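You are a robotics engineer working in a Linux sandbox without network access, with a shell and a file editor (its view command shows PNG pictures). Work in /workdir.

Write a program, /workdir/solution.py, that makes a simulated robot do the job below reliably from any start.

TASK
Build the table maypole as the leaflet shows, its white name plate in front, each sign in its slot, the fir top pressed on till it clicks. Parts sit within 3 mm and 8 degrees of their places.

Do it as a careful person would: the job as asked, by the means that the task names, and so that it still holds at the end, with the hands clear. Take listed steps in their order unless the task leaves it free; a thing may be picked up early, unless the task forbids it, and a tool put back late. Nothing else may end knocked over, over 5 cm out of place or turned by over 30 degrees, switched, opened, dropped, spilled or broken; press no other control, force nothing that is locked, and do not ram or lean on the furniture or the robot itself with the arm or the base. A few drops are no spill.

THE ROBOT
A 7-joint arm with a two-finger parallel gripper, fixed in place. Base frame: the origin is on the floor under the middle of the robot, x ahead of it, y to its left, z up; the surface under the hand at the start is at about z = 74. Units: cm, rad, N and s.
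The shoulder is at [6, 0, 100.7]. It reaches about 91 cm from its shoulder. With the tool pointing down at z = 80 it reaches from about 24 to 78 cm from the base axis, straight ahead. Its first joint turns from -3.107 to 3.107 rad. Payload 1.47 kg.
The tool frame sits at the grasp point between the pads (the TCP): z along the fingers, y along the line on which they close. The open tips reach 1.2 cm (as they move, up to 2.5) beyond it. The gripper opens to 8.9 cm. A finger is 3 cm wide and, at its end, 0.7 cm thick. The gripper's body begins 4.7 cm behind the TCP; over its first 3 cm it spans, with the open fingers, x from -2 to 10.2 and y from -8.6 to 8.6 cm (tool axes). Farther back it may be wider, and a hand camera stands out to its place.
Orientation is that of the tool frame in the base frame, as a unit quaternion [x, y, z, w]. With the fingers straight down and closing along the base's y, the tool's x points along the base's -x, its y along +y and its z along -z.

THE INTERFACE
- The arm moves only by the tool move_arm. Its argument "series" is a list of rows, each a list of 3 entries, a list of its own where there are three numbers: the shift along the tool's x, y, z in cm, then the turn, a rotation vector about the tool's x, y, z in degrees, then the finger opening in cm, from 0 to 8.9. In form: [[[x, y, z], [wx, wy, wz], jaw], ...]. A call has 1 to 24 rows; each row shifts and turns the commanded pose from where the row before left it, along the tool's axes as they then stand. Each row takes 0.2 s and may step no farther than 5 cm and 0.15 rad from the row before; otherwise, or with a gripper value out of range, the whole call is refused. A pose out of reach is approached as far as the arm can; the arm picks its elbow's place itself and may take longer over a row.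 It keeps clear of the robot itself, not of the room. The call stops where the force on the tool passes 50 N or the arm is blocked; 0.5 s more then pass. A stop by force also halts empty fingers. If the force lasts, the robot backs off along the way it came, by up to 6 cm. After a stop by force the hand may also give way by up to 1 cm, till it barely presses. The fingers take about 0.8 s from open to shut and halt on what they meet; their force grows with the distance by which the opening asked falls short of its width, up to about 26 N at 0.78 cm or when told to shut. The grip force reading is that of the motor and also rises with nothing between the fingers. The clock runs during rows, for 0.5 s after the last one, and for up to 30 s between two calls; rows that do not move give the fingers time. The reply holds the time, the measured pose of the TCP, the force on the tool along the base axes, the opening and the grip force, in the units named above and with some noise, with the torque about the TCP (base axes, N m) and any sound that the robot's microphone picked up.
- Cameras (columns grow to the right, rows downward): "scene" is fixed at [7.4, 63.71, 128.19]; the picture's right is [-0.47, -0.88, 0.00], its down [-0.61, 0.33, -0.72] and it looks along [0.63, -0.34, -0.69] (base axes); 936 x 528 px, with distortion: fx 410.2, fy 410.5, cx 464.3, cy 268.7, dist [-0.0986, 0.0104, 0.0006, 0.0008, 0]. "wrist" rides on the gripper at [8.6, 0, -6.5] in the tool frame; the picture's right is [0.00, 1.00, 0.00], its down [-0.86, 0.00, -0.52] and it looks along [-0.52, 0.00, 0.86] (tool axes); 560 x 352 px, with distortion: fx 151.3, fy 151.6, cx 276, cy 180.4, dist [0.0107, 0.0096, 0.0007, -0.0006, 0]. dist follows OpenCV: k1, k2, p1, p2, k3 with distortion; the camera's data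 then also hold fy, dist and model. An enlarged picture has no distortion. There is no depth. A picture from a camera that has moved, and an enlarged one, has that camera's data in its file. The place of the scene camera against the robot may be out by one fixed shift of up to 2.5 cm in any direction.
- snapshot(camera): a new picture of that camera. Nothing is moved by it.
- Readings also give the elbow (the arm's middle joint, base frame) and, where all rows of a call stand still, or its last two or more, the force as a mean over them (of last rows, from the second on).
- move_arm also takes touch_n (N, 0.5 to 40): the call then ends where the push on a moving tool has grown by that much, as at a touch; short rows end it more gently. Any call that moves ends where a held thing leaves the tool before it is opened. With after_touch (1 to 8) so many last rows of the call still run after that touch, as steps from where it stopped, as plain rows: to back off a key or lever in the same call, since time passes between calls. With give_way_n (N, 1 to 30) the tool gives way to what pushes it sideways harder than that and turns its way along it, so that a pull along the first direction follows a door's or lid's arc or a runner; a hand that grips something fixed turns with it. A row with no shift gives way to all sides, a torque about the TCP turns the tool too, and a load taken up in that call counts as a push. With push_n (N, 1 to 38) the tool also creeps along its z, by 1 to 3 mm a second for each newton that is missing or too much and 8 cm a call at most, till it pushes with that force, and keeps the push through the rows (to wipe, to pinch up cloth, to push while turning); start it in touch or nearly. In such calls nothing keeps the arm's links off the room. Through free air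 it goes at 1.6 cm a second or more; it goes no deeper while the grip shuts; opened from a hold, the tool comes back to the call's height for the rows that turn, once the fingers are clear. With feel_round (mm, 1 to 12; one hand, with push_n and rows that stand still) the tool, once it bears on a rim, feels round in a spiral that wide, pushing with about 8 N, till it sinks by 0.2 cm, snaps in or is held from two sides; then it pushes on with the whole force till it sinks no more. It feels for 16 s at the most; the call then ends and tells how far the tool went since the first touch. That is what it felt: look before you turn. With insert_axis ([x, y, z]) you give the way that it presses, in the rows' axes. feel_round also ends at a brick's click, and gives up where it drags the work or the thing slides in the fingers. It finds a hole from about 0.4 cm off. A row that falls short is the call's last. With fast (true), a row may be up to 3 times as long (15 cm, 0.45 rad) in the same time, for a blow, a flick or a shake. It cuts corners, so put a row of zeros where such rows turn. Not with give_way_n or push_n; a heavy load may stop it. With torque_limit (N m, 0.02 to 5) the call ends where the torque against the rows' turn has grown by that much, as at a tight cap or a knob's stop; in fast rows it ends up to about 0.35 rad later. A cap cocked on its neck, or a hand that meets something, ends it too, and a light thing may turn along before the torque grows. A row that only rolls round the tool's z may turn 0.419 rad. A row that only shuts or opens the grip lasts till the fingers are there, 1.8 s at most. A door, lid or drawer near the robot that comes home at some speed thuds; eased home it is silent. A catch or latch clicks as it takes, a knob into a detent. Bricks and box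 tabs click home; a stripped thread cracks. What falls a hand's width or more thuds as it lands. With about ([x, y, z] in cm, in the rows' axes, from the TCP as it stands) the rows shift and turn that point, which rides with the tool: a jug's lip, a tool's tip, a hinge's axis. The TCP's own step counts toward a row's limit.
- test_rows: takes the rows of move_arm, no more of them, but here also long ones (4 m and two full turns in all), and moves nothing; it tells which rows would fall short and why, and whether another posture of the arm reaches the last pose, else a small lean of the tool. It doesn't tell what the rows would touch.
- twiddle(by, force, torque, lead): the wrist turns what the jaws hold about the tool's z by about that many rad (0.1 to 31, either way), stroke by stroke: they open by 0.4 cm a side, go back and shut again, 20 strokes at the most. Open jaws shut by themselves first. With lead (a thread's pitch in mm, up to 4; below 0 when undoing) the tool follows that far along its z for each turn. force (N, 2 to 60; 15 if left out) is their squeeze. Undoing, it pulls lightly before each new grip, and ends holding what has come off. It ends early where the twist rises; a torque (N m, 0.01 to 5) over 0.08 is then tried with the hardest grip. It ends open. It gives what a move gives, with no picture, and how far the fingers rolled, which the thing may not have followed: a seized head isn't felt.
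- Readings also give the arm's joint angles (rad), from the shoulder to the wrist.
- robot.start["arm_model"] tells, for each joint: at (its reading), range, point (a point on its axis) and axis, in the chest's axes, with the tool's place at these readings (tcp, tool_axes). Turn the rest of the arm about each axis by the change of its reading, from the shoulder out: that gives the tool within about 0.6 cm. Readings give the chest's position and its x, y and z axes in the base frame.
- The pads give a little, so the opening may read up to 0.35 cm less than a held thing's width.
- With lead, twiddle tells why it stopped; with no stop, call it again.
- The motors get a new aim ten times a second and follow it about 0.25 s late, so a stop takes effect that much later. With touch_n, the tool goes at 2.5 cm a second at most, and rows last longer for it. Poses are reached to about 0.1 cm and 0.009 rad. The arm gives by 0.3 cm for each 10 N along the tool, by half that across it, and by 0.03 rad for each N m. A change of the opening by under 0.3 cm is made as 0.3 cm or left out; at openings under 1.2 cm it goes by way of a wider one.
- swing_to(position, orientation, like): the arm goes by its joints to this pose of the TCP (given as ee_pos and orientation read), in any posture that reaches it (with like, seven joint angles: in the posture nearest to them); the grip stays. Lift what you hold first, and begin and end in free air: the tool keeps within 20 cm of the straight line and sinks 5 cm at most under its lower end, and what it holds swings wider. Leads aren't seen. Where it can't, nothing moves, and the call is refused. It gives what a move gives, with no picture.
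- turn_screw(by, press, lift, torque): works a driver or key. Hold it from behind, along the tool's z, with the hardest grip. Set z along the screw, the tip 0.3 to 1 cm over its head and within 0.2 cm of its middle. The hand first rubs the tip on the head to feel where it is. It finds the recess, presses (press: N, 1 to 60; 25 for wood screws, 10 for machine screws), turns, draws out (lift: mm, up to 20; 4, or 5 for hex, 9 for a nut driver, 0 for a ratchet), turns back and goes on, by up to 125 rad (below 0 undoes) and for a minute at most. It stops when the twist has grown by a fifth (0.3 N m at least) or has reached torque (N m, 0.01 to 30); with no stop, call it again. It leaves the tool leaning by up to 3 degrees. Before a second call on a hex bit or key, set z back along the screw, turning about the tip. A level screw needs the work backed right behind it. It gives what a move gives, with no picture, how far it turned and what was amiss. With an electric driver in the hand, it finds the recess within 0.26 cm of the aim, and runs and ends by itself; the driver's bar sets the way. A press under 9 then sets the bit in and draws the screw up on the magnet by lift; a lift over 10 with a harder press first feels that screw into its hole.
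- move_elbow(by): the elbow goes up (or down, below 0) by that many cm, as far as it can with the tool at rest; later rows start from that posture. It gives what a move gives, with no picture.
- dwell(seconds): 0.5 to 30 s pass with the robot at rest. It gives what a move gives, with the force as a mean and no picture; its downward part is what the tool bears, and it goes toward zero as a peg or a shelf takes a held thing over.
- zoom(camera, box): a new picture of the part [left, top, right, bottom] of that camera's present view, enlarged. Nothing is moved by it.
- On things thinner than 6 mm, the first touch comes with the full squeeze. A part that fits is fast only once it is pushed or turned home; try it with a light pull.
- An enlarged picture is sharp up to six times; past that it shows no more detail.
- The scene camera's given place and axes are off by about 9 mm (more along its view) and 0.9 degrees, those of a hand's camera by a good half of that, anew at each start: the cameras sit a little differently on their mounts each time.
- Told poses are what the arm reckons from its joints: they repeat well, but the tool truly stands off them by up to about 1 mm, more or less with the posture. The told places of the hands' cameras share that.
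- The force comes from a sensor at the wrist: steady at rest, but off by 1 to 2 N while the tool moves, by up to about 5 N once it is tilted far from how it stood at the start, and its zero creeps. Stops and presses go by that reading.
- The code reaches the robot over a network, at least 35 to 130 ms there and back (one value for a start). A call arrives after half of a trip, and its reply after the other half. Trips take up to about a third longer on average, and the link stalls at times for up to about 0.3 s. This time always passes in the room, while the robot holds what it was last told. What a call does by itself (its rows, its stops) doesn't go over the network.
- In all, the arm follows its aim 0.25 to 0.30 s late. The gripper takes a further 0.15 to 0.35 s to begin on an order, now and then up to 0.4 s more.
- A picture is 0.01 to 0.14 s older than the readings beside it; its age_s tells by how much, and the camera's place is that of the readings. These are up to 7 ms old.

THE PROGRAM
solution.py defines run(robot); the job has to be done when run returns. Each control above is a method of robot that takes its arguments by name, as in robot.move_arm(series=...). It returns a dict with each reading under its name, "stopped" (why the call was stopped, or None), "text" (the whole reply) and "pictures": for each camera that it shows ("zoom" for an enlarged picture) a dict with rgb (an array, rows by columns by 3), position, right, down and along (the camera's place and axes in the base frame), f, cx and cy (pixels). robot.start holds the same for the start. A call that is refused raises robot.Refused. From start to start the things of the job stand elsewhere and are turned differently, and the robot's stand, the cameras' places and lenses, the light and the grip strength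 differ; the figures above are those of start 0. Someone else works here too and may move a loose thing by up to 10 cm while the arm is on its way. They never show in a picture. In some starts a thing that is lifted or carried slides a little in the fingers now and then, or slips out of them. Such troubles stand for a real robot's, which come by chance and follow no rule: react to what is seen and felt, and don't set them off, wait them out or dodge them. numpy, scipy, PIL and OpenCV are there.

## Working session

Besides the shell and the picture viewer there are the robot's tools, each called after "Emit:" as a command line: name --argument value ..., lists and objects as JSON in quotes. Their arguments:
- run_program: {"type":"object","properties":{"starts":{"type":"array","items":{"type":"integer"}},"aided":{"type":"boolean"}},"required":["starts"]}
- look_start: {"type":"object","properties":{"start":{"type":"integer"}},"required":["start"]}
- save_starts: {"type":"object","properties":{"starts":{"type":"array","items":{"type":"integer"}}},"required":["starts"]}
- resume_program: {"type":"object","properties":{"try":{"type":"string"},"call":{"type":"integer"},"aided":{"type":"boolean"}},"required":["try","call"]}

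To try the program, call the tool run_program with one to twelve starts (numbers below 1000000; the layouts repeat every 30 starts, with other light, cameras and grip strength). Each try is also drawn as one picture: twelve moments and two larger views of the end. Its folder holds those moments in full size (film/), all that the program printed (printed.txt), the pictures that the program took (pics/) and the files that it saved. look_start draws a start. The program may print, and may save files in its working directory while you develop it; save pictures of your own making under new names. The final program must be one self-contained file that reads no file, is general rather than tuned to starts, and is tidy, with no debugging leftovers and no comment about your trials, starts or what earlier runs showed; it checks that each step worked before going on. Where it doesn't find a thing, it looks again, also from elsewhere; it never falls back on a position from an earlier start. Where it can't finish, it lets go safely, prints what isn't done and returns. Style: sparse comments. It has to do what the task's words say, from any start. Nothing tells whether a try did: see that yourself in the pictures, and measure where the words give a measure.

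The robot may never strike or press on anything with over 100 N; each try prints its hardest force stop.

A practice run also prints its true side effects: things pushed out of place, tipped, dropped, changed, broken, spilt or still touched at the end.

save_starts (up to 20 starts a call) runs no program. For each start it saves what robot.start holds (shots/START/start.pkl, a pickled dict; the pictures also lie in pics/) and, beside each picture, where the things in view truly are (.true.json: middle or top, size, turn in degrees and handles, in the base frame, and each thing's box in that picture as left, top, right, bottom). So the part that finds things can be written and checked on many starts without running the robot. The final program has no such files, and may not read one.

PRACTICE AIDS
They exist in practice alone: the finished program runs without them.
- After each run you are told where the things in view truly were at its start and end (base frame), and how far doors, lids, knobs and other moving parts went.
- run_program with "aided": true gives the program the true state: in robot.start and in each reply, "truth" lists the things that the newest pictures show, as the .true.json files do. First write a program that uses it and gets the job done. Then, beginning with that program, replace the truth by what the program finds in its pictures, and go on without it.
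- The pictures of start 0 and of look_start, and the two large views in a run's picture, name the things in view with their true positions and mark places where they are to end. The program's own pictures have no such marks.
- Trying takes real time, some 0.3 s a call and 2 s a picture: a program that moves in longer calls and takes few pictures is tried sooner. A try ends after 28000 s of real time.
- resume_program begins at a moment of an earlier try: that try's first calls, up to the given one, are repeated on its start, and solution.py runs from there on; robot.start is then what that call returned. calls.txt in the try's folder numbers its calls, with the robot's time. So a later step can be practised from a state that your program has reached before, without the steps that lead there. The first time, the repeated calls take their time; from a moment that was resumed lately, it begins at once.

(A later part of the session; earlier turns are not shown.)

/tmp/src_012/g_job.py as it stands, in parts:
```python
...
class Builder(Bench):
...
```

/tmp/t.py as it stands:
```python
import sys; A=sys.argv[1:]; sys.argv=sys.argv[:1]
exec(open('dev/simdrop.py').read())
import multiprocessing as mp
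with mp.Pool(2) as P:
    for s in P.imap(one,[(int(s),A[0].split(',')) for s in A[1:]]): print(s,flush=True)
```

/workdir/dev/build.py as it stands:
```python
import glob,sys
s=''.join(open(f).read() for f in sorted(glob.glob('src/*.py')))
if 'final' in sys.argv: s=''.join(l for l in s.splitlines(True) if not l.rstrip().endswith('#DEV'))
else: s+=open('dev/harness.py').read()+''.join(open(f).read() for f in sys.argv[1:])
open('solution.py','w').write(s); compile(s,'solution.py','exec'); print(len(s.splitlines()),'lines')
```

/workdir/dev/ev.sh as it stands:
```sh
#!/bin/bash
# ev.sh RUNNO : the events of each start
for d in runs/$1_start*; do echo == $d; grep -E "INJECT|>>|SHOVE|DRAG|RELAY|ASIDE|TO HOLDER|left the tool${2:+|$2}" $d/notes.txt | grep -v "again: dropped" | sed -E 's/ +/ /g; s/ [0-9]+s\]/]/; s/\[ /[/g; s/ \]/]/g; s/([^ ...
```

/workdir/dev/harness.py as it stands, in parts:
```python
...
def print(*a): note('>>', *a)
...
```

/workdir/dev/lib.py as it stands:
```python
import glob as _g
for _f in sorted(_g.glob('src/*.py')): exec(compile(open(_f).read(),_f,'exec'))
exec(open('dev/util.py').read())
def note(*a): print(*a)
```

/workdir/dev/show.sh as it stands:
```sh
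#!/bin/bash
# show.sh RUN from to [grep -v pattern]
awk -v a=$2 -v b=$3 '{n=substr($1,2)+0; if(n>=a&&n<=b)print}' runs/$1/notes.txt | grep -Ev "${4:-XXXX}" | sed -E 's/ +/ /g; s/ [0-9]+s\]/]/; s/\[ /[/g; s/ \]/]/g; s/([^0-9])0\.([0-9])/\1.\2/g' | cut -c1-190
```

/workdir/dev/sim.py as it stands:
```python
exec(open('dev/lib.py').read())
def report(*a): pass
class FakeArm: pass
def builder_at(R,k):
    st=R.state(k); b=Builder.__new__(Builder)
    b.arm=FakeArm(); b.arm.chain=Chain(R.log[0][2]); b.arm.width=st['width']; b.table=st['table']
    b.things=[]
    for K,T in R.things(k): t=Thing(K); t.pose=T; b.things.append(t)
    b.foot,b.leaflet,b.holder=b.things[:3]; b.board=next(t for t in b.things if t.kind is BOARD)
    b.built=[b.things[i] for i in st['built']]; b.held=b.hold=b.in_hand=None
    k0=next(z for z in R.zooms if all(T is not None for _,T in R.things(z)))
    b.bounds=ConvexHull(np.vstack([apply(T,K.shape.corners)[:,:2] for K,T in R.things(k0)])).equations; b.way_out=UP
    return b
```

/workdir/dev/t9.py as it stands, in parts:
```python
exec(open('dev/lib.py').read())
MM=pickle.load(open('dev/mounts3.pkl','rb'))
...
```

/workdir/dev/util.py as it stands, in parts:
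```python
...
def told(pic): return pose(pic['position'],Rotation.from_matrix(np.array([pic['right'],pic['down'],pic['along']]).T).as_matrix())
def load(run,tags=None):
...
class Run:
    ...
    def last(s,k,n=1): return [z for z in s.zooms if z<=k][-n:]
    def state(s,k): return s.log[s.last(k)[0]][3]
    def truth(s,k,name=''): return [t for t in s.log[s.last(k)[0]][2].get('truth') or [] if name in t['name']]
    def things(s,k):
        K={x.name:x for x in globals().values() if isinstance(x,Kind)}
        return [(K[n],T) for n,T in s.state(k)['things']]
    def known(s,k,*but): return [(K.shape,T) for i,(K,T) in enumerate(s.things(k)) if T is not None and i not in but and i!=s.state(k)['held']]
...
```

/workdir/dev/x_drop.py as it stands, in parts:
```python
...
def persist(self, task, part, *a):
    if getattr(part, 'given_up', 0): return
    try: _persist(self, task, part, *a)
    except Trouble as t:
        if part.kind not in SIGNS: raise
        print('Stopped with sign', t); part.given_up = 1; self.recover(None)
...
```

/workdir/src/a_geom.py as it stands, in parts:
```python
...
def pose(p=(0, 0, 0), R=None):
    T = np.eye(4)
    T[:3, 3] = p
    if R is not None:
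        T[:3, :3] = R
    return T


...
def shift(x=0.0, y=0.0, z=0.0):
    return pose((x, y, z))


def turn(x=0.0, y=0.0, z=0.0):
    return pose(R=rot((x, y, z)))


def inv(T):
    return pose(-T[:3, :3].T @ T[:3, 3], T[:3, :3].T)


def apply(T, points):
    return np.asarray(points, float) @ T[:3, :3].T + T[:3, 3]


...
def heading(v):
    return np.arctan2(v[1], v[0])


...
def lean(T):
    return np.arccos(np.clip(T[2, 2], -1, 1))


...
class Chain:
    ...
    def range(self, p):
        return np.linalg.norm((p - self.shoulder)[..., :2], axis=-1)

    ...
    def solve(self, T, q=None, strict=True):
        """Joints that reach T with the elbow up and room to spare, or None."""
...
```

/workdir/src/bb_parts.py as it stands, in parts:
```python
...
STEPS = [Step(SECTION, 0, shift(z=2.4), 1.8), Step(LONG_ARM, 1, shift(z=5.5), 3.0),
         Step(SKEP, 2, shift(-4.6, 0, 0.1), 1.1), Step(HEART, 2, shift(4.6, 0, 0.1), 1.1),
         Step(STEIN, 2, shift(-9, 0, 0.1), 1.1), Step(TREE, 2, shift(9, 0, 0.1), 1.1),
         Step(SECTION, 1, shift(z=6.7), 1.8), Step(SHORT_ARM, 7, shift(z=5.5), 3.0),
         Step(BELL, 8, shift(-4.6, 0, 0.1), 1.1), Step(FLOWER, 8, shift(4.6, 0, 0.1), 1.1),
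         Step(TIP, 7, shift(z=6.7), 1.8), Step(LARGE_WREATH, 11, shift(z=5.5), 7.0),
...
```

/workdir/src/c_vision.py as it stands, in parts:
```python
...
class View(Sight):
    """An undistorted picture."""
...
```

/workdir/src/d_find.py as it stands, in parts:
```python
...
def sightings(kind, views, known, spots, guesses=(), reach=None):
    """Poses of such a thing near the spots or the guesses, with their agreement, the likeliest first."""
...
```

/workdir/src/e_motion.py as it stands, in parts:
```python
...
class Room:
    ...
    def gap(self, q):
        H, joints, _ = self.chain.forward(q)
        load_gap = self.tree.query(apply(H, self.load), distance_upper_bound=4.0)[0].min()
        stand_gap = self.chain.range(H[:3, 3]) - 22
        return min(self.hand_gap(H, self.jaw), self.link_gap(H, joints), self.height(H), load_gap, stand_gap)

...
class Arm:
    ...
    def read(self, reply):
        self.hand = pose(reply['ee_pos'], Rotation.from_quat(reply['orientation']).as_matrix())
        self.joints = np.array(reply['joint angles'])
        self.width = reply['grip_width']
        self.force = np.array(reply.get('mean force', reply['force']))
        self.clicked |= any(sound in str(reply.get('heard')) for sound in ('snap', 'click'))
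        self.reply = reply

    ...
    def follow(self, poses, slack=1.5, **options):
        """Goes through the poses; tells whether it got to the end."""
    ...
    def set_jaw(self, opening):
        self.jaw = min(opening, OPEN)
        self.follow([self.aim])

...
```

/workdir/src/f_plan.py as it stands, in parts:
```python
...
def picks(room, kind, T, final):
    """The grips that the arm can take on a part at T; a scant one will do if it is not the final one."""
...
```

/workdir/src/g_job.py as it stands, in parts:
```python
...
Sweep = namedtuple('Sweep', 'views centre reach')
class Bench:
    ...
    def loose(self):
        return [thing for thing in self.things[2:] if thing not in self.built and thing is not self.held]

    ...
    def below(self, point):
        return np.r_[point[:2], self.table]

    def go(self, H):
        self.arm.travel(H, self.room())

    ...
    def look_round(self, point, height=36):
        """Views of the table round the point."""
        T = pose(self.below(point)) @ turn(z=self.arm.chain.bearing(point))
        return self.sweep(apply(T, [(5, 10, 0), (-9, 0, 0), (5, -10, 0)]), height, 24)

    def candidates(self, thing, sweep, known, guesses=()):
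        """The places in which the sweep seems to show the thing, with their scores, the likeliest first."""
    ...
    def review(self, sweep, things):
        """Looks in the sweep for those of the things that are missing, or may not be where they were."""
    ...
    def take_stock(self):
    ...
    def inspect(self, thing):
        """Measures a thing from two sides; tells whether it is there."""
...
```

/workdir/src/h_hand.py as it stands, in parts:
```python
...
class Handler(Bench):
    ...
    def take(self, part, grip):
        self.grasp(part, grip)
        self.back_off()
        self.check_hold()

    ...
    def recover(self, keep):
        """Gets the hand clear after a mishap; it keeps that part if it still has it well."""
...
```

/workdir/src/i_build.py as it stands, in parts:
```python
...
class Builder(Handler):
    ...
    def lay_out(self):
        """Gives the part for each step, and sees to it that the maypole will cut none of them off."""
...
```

Emit:
run_program --starts '[1,11,22,27]' --aided true

```text
start 1: the program ran to its end; ended at 343 s after 176 calls; force stops 0; side effects: mp arm0 on the floor; picture: runs/025_start1/film.png
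truly, at the start (base frame, cm): striped pole section middle [9.8, 70.4, 78.2], turned -20.0 degrees; long cross arm middle [1.8, 50.5, 74.6], turned 153.0 degrees; striped pole section middle [11.5, 40.2, 78.2], turned -98.0 degrees; short cross arm middle [13.8, 53.9, 74.6], turned -8.0 degrees; striped pole tip middle [27.8, 58.2, 81.4], turned -51.0 degrees; blue stein sign middle [49.4, 8.8, 77.0], turned -51.0 degrees; yellow skep sign middle [40.1, 10.1, 77.0], turned -51.0 degrees; white heart sign middle [53.6, 3.5, 77.0], turned -51.0 degrees; green fir sign middle [48.7, -0.5, 77.0], turned -51.0 degrees; red bell sign middle [44.4, 4.8, 77.0], turned -51.0 degrees; black flower sign middle [45.1, 14.1, 77.0], turned -51.0 degrees; large wreath middle [47.0, 27.8, 75.4], turned -87.0 degrees; small wreath middle [62.3, 26.2, 75.4], turned -89.0 degrees; little fir top middle [65.5, 16.4, 76.8], turned -15.0 degrees; maypole foot middle [33.9, 35.4, 76.1], turned -45.0 degrees; peg board middle [27.8, 58.2, 75.2], turned -51.0 degrees
truly, at the end (base frame, cm): striped pole section middle [33.9, 35.3, 80.6], turned -45.0 degrees; striped pole section middle [11.3, 40.5, 78.2], turned -91.0 degrees; short cross arm middle [13.8, 53.9, 74.6], turned -8.0 degrees; striped pole tip middle [27.8, 58.2, 81.4], turned -51.0 degrees; blue stein sign middle [49.4, 8.8, 77.0], turned -51.0 degrees; yellow skep sign middle [40.1, 10.1, 77.0], turned -51.0 degrees; white heart sign middle [53.6, 3.5, 77.0], turned -51.0 degrees; green fir sign middle [48.7, -0.5, 77.0], turned -51.0 degrees; red bell sign middle [44.4, 4.8, 77.0], turned -51.0 degrees; black flower sign middle [45.1, 14.1, 77.0], turned -51.0 degrees; large wreath middle [47.0, 27.8, 75.4], turned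 -87.0 degrees; small wreath middle [62.3, 26.2, 75.4], turned -89.0 degrees; little fir top middle [65.5, 16.4, 76.8], turned -15.0 degrees

start 11: the program ran to its end; ended at 2543 s after 1617 calls; force stops 0; side effects: none; picture: runs/025_start11/film.png
truly, at the start (base frame, cm): striped pole section middle [21.3, 37.8, 78.2], turned -175.0 degrees; long cross arm middle [10.2, 53.9, 74.6], turned 131.0 degrees; striped pole section middle [29.7, 70.6, 78.2], turned 73.0 degrees; short cross arm middle [40.2, 53.5, 74.6], turned 42.0 degrees; striped pole tip middle [24.8, 58.4, 81.4], turned -20.0 degrees; blue stein sign middle [58.2, 12.3, 77.0], turned -28.0 degrees; yellow skep sign middle [49.2, 9.8, 77.0], turned -28.0 degrees; white heart sign middle [64.3, 9.2, 77.0], turned -28.0 degrees; green fir sign middle [61.3, 3.5, 77.0], turned -28.0 degrees; red bell sign middle [55.3, 6.6, 77.0], turned -28.0 degrees; black flower sign middle [52.2, 15.5, 77.0], turned -28.0 degrees; large wreath middle [58.4, 38.7, 75.4], turned -135.0 degrees; small wreath middle [66.7, 20.7, 75.4], turned 3.0 degrees; little fir top middle [68.9, 0.5, 76.8], turned -27.0 degrees; maypole foot middle [41.0, 35.4, 76.1], turned -45.0 degrees; sign holder middle [56.8, 9.5, 74.8], turned -28.0 degrees
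truly, at the end (base frame, cm): striped pole section middle [41.0, 35.3, 87.3], turned 43.0 degrees; long cross arm middle [41.0, 35.3, 82.5], turned -46.0 degrees; striped pole section middle [41.0, 35.4, 80.6], turned 45.0 degrees; short cross arm middle [41.0, 35.3, 89.2], turned -45.0 degrees; striped pole tip middle [41.0, 35.3, 96.0], turned 40.0 degrees; blue stein sign middle [34.8, 41.8, 84.5], turned -46.0 degrees; yellow skep sign middle [37.9, 38.6, 84.5], turned -45.0 degrees; white heart sign middle [44.2, 32.0, 84.5], turned -46.0 degrees; green fir sign middle [47.2, 28.9, 84.5], turned -47.0 degrees; red bell sign middle [37.8, 38.6, 91.2], turned -45.0 degrees; black flower sign middle [44.3, 32.1, 91.2], turned -47.0 degrees; large wreath middle [41.0, 35.4, 96.7], turned -45.0 degrees; small wreath middle [41.0, 35.4, 99.5], turned 42.0 degrees; little fir top middle [41.0, 35.3, 103.8], turned 34.0 degrees

start 22: the program ran to its end; ended at 2000 s after 1293 calls; force stops 0; side effects: none; picture: runs/025_start22/film.png
truly, at the start (base frame, cm): striped pole section middle [13.7, 59.5, 79.4], turned 34.0 degrees; long cross arm middle [27.2, 56.5, 74.6], turned 45.0 degrees; striped pole section middle [30.3, 67.2, 75.1], turned 32.0 degrees; short cross arm middle [12.0, 61.0, 74.6], turned -62.0 degrees; striped pole tip middle [33.1, 74.7, 81.4], turned -52.0 degrees; blue stein sign middle [54.8, 23.2, 77.0], turned -44.0 degrees; yellow skep sign middle [45.4, 23.3, 77.0], turned -44.0 degrees; white heart sign middle [59.7, 18.5, 77.0], turned -44.0 degrees; green fir sign middle [55.3, 13.9, 77.0], turned -44.0 degrees; red bell sign middle [50.3, 18.6, 77.0], turned -44.0 degrees; black flower sign middle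 [49.8, 27.9, 77.0], turned -44.0 degrees; large wreath middle [59.9, 40.2, 75.4], turned 48.0 degrees; small wreath middle [48.3, 38.3, 75.4], turned -33.0 degrees; little fir top middle [61.0, 28.3, 76.8], turned -74.0 degrees; maypole foot middle [41.0, 49.5, 76.1], turned -45.0 degrees; sign holder middle [52.5, 20.9, 74.8], turned -44.0 degrees
truly, at the end (base frame, cm): striped pole section middle [41.0, 49.5, 87.3], turned 45.0 degrees; long cross arm middle [41.0, 49.5, 82.5], turned 135.0 degrees; striped pole section middle [41.0, 49.5, 80.6], turned -135.0 degrees; short cross arm middle [41.0, 49.5, 89.2], turned -44.0 degrees; striped pole tip middle [41.6, 76.8, 79.3], turned -54.0 degrees; blue stein sign middle [34.7, 55.8, 84.5], turned 135.0 degrees; yellow skep sign middle [37.8, 52.7, 84.5], turned -46.0 degrees; white heart sign middle [44.3, 46.2, 84.5], turned -47.0 degrees; green fir sign middle [47.4, 43.1, 84.5], turned -46.0 degrees; red bell sign middle [37.7, 52.7, 91.2], turned 136.0 degrees; black flower sign middle [51.5, 21.2, 75.9], turned 6.0 degrees; large wreath middle [59.9, 40.2, 75.4], turned 48.0 degrees; small wreath middle [48.2, 38.3, 75.4], turned -33.0 degrees; little fir top middle [61.0, 28.3, 76.8], turned -74.0 degrees

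start 27: the program ran to its end; ended at 2968 s after 1928 calls; force stops 0; side effects: none; picture: runs/025_start27/film.png
truly, at the start (base frame, cm): striped pole section middle [49.7, 50.4, 78.2], turned 92.0 degrees; long cross arm middle [15.5, 62.5, 74.6], turned 139.0 degrees; striped pole section middle [34.4, 73.7, 78.2], turned -128.0 degrees; short cross arm middle [28.8, 35.1, 74.6], turned 174.0 degrees; striped pole tip middle [27.9, 64.7, 81.4], turned -30.0 degrees; blue stein sign middle [58.9, 24.0, 77.0], turned -55.0 degrees; yellow skep sign middle [49.7, 25.8, 77.0], turned -55.0 degrees; white heart sign middle [62.8, 18.4, 77.0], turned -55.0 degrees; green fir sign middle [57.6, 14.7, 77.0], turned -55.0 degrees; red bell sign middle [53.6, 20.3, 77.0], turned -55.0 degrees; black flower sign middle [54.9, 29.5, 77.0], turned -55.0 degrees; large wreath middle [66.0, 35.6, 75.4], turned 53.0 degrees; small wreath middle [45.9, 13.5, 75.4], turned -46.0 degrees; little fir top middle [76.7, 32.4, 75.3], turned 23.0 degrees; peg board middle [27.9, 64.7, 75.2], turned -30.0 degrees; maypole foot middle [37.5, 46.0, 76.1], turned -45.0 degrees
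truly, at the end (base frame, cm): striped pole section middle [37.5, 45.9, 87.3], turned 45.0 degrees; long cross arm middle [37.5, 46.0, 82.5], turned 135.0 degrees; striped pole section middle [37.5, 46.0, 80.6], turned -45.0 degrees; short cross arm middle [37.5, 45.9, 89.2], turned -44.0 degrees; striped pole tip middle [37.5, 45.9, 96.0], turned 42.0 degrees; blue stein sign middle [31.2, 52.3, 84.5], turned -45.0 degrees; yellow skep sign middle [34.3, 49.2, 84.5], turned -44.0 degrees; white heart sign middle [40.8, 42.7, 84.5], turned 135.0 degrees; green fir sign middle [43.8, 39.6, 84.5], turned -45.0 degrees; red bell sign middle [34.2, 49.1, 91.2], turned 135.0 degrees; black flower sign middle [40.8, 42.7, 91.2], turned 134.0 degrees; large wreath middle [37.5, 45.9, 96.7], turned 135.0 degrees; small wreath middle [37.5, 46.0, 99.5], turned -45.0 degrees; little fir top middle [37.5, 45.9, 103.8], turned -60.0 degrees
```

```bash
cd /workdir && dev/ev.sh 025
```

```text
== runs/025_start1
[112] DROP long cross arm [([-8.1, 36.7, 1.0], 90)]
[174] >> Stopped: the long cross arm is nowhere to be seen.
[174] >> Not in place: long cross arm, yellow skep sign, white heart sign, blue stein sign, green fir sign, pole section, short cr
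== runs/025_start11
[159] DROP yellow skep sign [([45.9, 14.5, 75.2], 111)]
[174] RELAY [19. 46.58 74.32] 1.57 3.4 [0. 0. 6.]
[275] DROP white heart sign [([76.7, 22.7, 74.3], 90)]
[356] DROP blue stein sign [([44.5, 25.5, 74.3], 90)]
[372] RELAY [19.01 49.11 74.32] 1.57 5.0 [-.23 -4.49 7.79]
[415] TO HOLDER [-6.8 -3.2 .5]
[494] DROP green fir sign [([59.6, 19.3, 75.7], 90)]
[564] DROP pole section [([31.1, 51.2, 75.5], 84), ([41.0, 35.3, 80.6], 0)]
[579] RELAY [20.48 42.81 75.13] 1.57 2.2 [0. 0. 6.]
[775] DROP red bell sign [([76.8, -8.1, 74.3], 90)]
[811] TO HOLDER [0. -3.2 .5]
[895] DROP black flower sign [([51.8, 16.6, 75.9], 90)]
[994] >> the hand cannot get at the black flower sign
   (x2)
[1079] TO HOLDER [-6.8 -3.2 .5]
[1170] DROP pole tip [([27.6, 42.5, 75.1], 90)]
[1185] RELAY [15.12 51.83 75.12] 1.57 2.2 [0. 0. 6.]
[1334] DROP large wreath [([53.0, 39.7, 75.4], 0)]
[1407] DROP small wreath [([68.5, 30.6, 75.4], 0)]
[1491] DROP fir top [([78.4, -3.6, 75.3], 113)]
[1616] >> The maypole is built.
== runs/025_start22
[62] RELAY [38.28 35.33 74.] .0 1.0 [0. 0. 6.]
[99] RELAY [28.33 45.18 74.] .0 1.0 [0. 0. 6.]
[215] DROP long cross arm [([32.3, 60.9, 75.6], 86)]
[232] SHOVE [35.49 62.67 76.83] [-5.24 -2.92 0.] [-0. -0. -1.] [0. 0. 7.]
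[314] DROP yellow skep sign [([51.7, 34.9, 74.3], 90)]
[331] DRAG [52.5 34.35 77.02] [2.46 -1.71 0.] [0. -0. -1.] [0. 0. 7.]
[354] RELAY [26.75 45.8 74.25] 1.57 3.4 [0. 0. 6.]
[456] DROP white heart sign [([52.6, 44.9, 74.3], 90)]
[471] RELAY [26.39 45.63 74.25] 1.57 3.4 [0. 0. 6.]
[517] TO HOLDER [-6.8 -3.2 .5]
[600] DROP blue stein sign [([57.2, 27.6, 74.3], 90)]
[618] DRAG [56.98 28.47 77.02] [-1.55 4.75 0.] [0. 0. -1.] [0. 0. 7.]
[642] RELAY [25.27 50.44 74.25] 1.57 5.0 [0. 0. 6.]
[661] !! move_arm stopped in row 6: the held thing left the tool; the commanded pose is now the measured one None [25.46, 47.97, 7
[662] >> the blue stein sign is not in the fingers as it should be
[744] DROP green fir sign [([66.0, 9.2, 75.7], 90)]
[965] DROP red bell sign [([56.5, 25.7, 75.3], 65)]
[980] RELAY [19.34 57.15 74.22] 1.57 3.4 [0. 0. 6.]
[1070] DROP black flower sign [([51.5, 21.2, 75.9], 90)]
[1138] >> the hand cannot get at the black flower sign
[1212] >> Stopped with sign the black flower sign is nowhere to be seen
[1231] DROP pole tip [([41.6, 76.8, 79.3], 43)]
[1292] >> Stopped: the pole tip is nowhere to be seen.
[1292] >> Not in place: black flower sign, pole tip, large wreath, small wreath, fir top.
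== runs/025_start27
[57] RELAY [21.08 43.3 76.58] 1.98 3.6 [0. 0. 6.02]
[82] DROP fir top [([67.6, 29.7, 75.3], 113)]
[98] RELAY [22.83 47.14 76.58] 1.98 3.6 [0. 0. 6.]
[194] DROP long cross arm [([16.6, 63.3, 74.6], 0)]
[274] DROP yellow skep sign [([52.5, 40.0, 74.3], 90)]
[288] RELAY [17.92 57.63 74.25] 1.57 3.4 [0. 0. 6.]
[387] DROP white heart sign [([63.3, 27.3, 74.3], 90)]
[402] RELAY [18.41 57.02 74.25] 1.57 3.4 [0. 0. 6.]
[442] TO HOLDER [-6.8 -3.2 .5]
[524] DROP blue stein sign [([57.7, 39.3, 74.3], 90)]
[539] RELAY [18.01 57.55 74.25] 1.57 3.4 [0. 0. 6.]
[580] TO HOLDER [-6.8 -3.2 .5]
[679] DROP green fir sign [([57.2, 14.6, 75.9], 90)]
[734] TO HOLDER [6.8 3.2 .5]
[815] DROP pole section [([51.0, 36.3, 75.1], 90), ([37.5, 46.0, 80.6], 0)]
[831] RELAY [16.26 55.77 73.96] 2.10e-08 1.2 [0. 0. 6.]
[840] >> the fingers missed the pole section
[847] RELAY [16.26 55.77 73.96] 2.10e-08 1.2 [0. 0. 6.]
[960] DROP short cross arm [([35.2, 36.6, 74.6], 180)]
[977] RELAY [33.36 27.57 73.98] 2.58e-08 2.0 [0. 0. 6.]
[1075] DROP red bell sign [([38.0, 33.3, 74.3], 90)]
[1158] DROP black flower sign [([48.8, 45.2, 75.7], 90)]
[1173] RELAY [14.87 57.84 74.88] 1.57 5.0 [0. 0. 6.]
[1231] TO HOLDER [6.8 -3.2 .5]
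[1339] DROP pole tip [([56.7, 57.7, 75.1], 90)]
[1358] SHOVE [61.41 53.34 78.31] [-4.38 4.1 0.] [.06 .42 -.91] [0. 0. 7.]
[1377] SHOVE [57.59 58.06 78.31] [-8.76 2.08 0.] [.17 .26 -.95] [0. 0. 7.]
[1396] SHOVE [61.29 50.59 77.02] [-1.02 1.72 0.] [.05 .24 -.97] [0. 0. 7.]
[1417] SHOVE [60.78 52.68 77.41] [-1.28 1.53 0.] [.15 .26 -.95] [0. 0. 7.]
[1438] SHOVE [60.04 53.11 77.07] [-1.18 1.61 0.] [.18 .14 -.97] [0. 0. 7.]
[1459] SHOVE [54.93 60.45 78.3] [-6.86 1.39 0.] [.17 .27 -.95] [0. 0. 7.]
[1480] SHOVE [50.63 63.9 78.17] [-2.57 -1.55 0.] [.24 .18 -.95] [0. 0. 7.]
[1502] SHOVE [47.08 64.3 78.11] [1.16 -7.92 0.] [.22 .1 -.97] [0. 0. 7.]
[1523] RELAY [33.36 27.57 73.98] .0 1.0 [0. 0. 6.]
[1663] DROP large wreath [([61.6, 40.7, 75.4], 0)]
[1927] >> The maypole is built.
```

```bash
cd /workdir && dev/show.sh 025_start22 1070 1215 'take|in hand' | cut -c1-170; echo; dev/show.sh 025_start11 895 1040 'take|in hand' | cut -c1-170; echo;  dev/show.sh 025_start27 1663 1800 'take|in hand|peck|down' | cut -c1-150; dev/show.sh 025_start27 960 1050 'take|in hand|peck|down' | cut -c1-150
```

```text
[1070] INJECT drop from [50.9 31.2 89.2] black flower sign [([51.5, 21.2, 75.9], 90)]
[1070] >> Trying again: dropped
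[1080] candidates black flower sign .55 [33. 19.7 78.7] .50 [33.3 16. 76.4] .42 [33.3 15.5 75.7]
[1084] NOT THERE black flower sign .24 [33.01 19.66 78.69] lean 164 yaw -23.8 err [-18.49 -1.54 2.79] yaw 6.0 tilt 90
[1089] NOT THERE black flower sign .10 [33.31 15.95 76.39] lean 164 yaw -102.3 err [-18.19 -5.25 .49] yaw 6.0 tilt 90
[1096] NOT THERE black flower sign .15 [33.3 15.46 75.66] lean 66 yaw 66.1 err [-18.2 -5.74 -.24] yaw 6.0 tilt 90
[1122] candidates black flower sign .49 [99.3 20.6 74.3] .47 [100. 21.2 74.3] .45 [98.9 22.2 75.7]
[1127] NOT THERE black flower sign .29 [99.32 20.56 74.33] lean 90 yaw 134.7 err [47.82 -.64 -1.57] yaw 6.0 tilt 90
[1133] NOT THERE black flower sign .30 [99.96 21.18 74.32] lean 90 yaw -44.3 err [48.46 -.02 -1.58] yaw 6.0 tilt 90
[1138] inspect black flower sign .47 [99.17 22.63 75.64] lean 90 yaw -47.4 err [47.67 1.43 -.26] yaw 6.0 tilt 90 .40 free (.00 .00 .00|.0 .0 .0)
[1138] >> Trying again: the hand cannot get at the black flower sign
[1142] NOT THERE black flower sign .33 [99.17 22.63 75.64] lean 90 yaw -47.4 err [47.67 1.43 -.26] yaw 6.0 tilt 90
[1151] candidates black flower sign
[1176] candidates black flower sign .48 [99.8 21.1 74.3] .44 [98.3 21.5 75.7]
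[1181] NOT THERE black flower sign .29 [99.81 21.08 74.34] lean 90 yaw -44.0 err [48.31 -.12 -1.56] yaw 6.0 tilt 90
[1186] NOT THERE black flower sign .32 [98.29 21.55 75.66] lean 66 yaw 55.9 err [46.79 .35 -.24] yaw 6.0 tilt 90
[1212] candidates black flower sign
[1212] >> Stopped with sign the black flower sign is nowhere to be seen
[1212] STEP pole tip

[895] INJECT drop from [56.4 18. 85.4] black flower sign [([51.8, 16.6, 75.9], 90)]
[895] >> Trying again: dropped
[905] candidates black flower sign .67 [32.6 -6.8 78.] .64 [33.7 8.3 74.3] .42 [35.8 7.8 75.7]
[910] NOT THERE black flower sign .05 [32.62 -6.82 77.96] lean 66 yaw 32.6 err [-19.18 -23.42 2.06] yaw -107.0 tilt 90
[917] NOT THERE black flower sign .12 [33.7 8.34 74.3] lean 90 yaw 67.4 err [-18.1 -8.26 -1.6] yaw -107.0 tilt 90
[922] NOT THERE black flower sign .00 [35.84 7.81 75.66] lean 66 yaw 60.6 err [-15.96 -8.79 -.24] yaw -107.0 tilt 90
[948] candidates black flower sign .50 [100.2 6.5 74.2] .47 [99.1 6.4 74.2] .43 [51.1 16.3 76.5]
[953] NOT THERE black flower sign .32 [100.17 6.49 74.19] lean 90 yaw -118.9 err [48.37 -10.11 -1.71] yaw -107.0 tilt 90
[958] NOT THERE black flower sign .26 [99.08 6.38 74.18] lean 90 yaw 134.9 err [47.28 -10.22 -1.72] yaw -107.0 tilt 90
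[963] NOT THERE black flower sign .38 [51.12 16.25 76.51] lean 90 yaw 161.2 err [-.68 -.35 .61] yaw -107.0 tilt 90
[990] candidates sign holder .76 [56.6 9.3 74.8]
[990] candidates black flower sign .48 [98.2 7.5 76.4] .47 [97.9 7.4 75.7] .45 [99. 7.7 75.7]
[994] inspect black flower sign .45 [99.33 7.93 74.68] lean 164 yaw -127.8 err [47.53 -8.67 -1.22] yaw -107.0 tilt 90 .46 free (.01 .01 .02|.6 -.6 -.0)
[994] >> Trying again: the hand cannot get at the black flower sign
[998] NOT THERE black flower sign .45 [99.33 7.93 74.68] lean 164 yaw -127.8 err [47.53 -8.67 -1.22] yaw -107.0 tilt 90
[1007] candidates black flower sign .45 [98.4 7.6 75.5] .44 [99.5 8.7 75.5] .43 [99.9 9.2 76.3]
[1012] inspect black flower sign .46 [99.28 6.35 75.66] lean 66 yaw 53.1 err [47.48 -10.25 -.24] yaw -107.0 tilt 90 .45 free (.26 .13 -.35|-4.1 3.3 .2)
[1012] >> Trying again: the hand cannot get at the black flower sign
[1016] NOT THERE black flower sign .44 [99.28 6.35 75.66] lean 66 yaw 53.1 err [47.48 -10.25 -.24] yaw -107.0 tilt 90
[1025] candidates black flower sign .44 [76.9 5.5 77.]
[1031] NOT THERE black flower sign .00 [76.91 5.54 76.96] lean 66 yaw -33.5 err [25.11 -11.06 1.06] yaw -107.0 tilt 90

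[1663] INJECT drop from [61.9 40.7 87.] large wreath [([61.6, 40.7, 75.4], 0)]
[1663] >> Trying again: dropped
[1673] candidates large wreath .76 [61.6 40.7 75.5] .60 [61.6 40.8 75.5]
[1678] inspect large wreath .66 [61.55 40.73 75.38] lean 0 yaw -14.3 err [-.05 .03 -.02] yaw 76.0 tilt 0 .65 free (.02 .01 .05|.2 -.3 .0)
[1678] grip .01 1.8 4.2 tilt 0 yaw 28.0 [0. 0. 6.]
[1702] mate (.01 -.02 .00|-.0 .0 .0) .82 [-4. 3. 0.] [0. -3. -4.]
[1722] inspect large wreath .65 [37.48 45.9 96.64] lean 0 yaw 51.0 err [.08 -0. -.06] yaw 141.0 tilt 0 .65 free (-.00 .06 .01|-.5 -.2 -.1)
[1722] off seat [.02 -.05 -.03] .1 skew -5.8
[1722] TOUCH UP [0. 0. 2.4]
[1741] twist -5.9
[1748] inspect large wreath .65 [37.53 45.85 96.67] lean 0 yaw 45.3 err [.03 -.05 -.03] yaw 135.0 tilt 0 .65 free (-.00 -.00 -.00|-.1 -.1 -.0)
[1748] off seat [.09 -.05 -.01] .1 skew -.0
[1748] STEP small wreath
[1753] inspect small wreath .68 [45.97 13.56 75.38] lean 0 yaw 44.9 err [.07 .06 -.02] yaw -46.0 tilt 0 .67 free (.00 -.01 .07|-.8 .4 -.6)
[1753] grip .01 1.8 4.2 tilt 0 yaw -3.7 [0. 0. 6.]
[1774] mate (.04 .06 .00|.0 .0 -.0) .77 [0. 4. 1.] [0. -3. 1.]
[960] INJECT drop from [33. 36.8 86.1] short cross arm [([35.2, 36.6, 74.6], 180)]
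[960] >> Trying again: dropped
[971] candidates short cross arm .94 [35.2 36.6 74.7]
[977] inspect short cross arm .86 [35.25 36.6 74.57] lean 0 yaw 163.7 err [.05 0. -.03] yaw 164.0 tilt 180 .86 free (-.02 -.01 -.15|-.0 .2 -.0)
[977] RELAY [33.36 27.57 73.98] 2.580956827951785e-08 2.0 [0. 0. 6.]
[1008] inspect short cross arm .93 [33.24 27.62 74.57] lean 0 yaw 166.7 err [.04 .02 -.03] yaw 166.0 tilt 180 .92 free (.00 -.00 .00|-.0 .1 -.0)
[1008] grip .31 2.0 4.4 tilt 0 yaw 180.0 [0. 0. 6.]
[1030] mate (.02 .06 .01|-.0 -.0 .0) .79 [0. 4. 1.] [-0. -4. 1.]
[1047] inspect short cross arm .88 [37.5 45.96 89.25] lean 0 yaw -44.9 err [0. .06 .05] yaw -45.0 tilt 180 .88 free (-.00 .00 .00|-.6 .4 -.0)
[1047] off seat [-.01 .01 .14] .0 skew .2
[1047] STEP red bell sign
```

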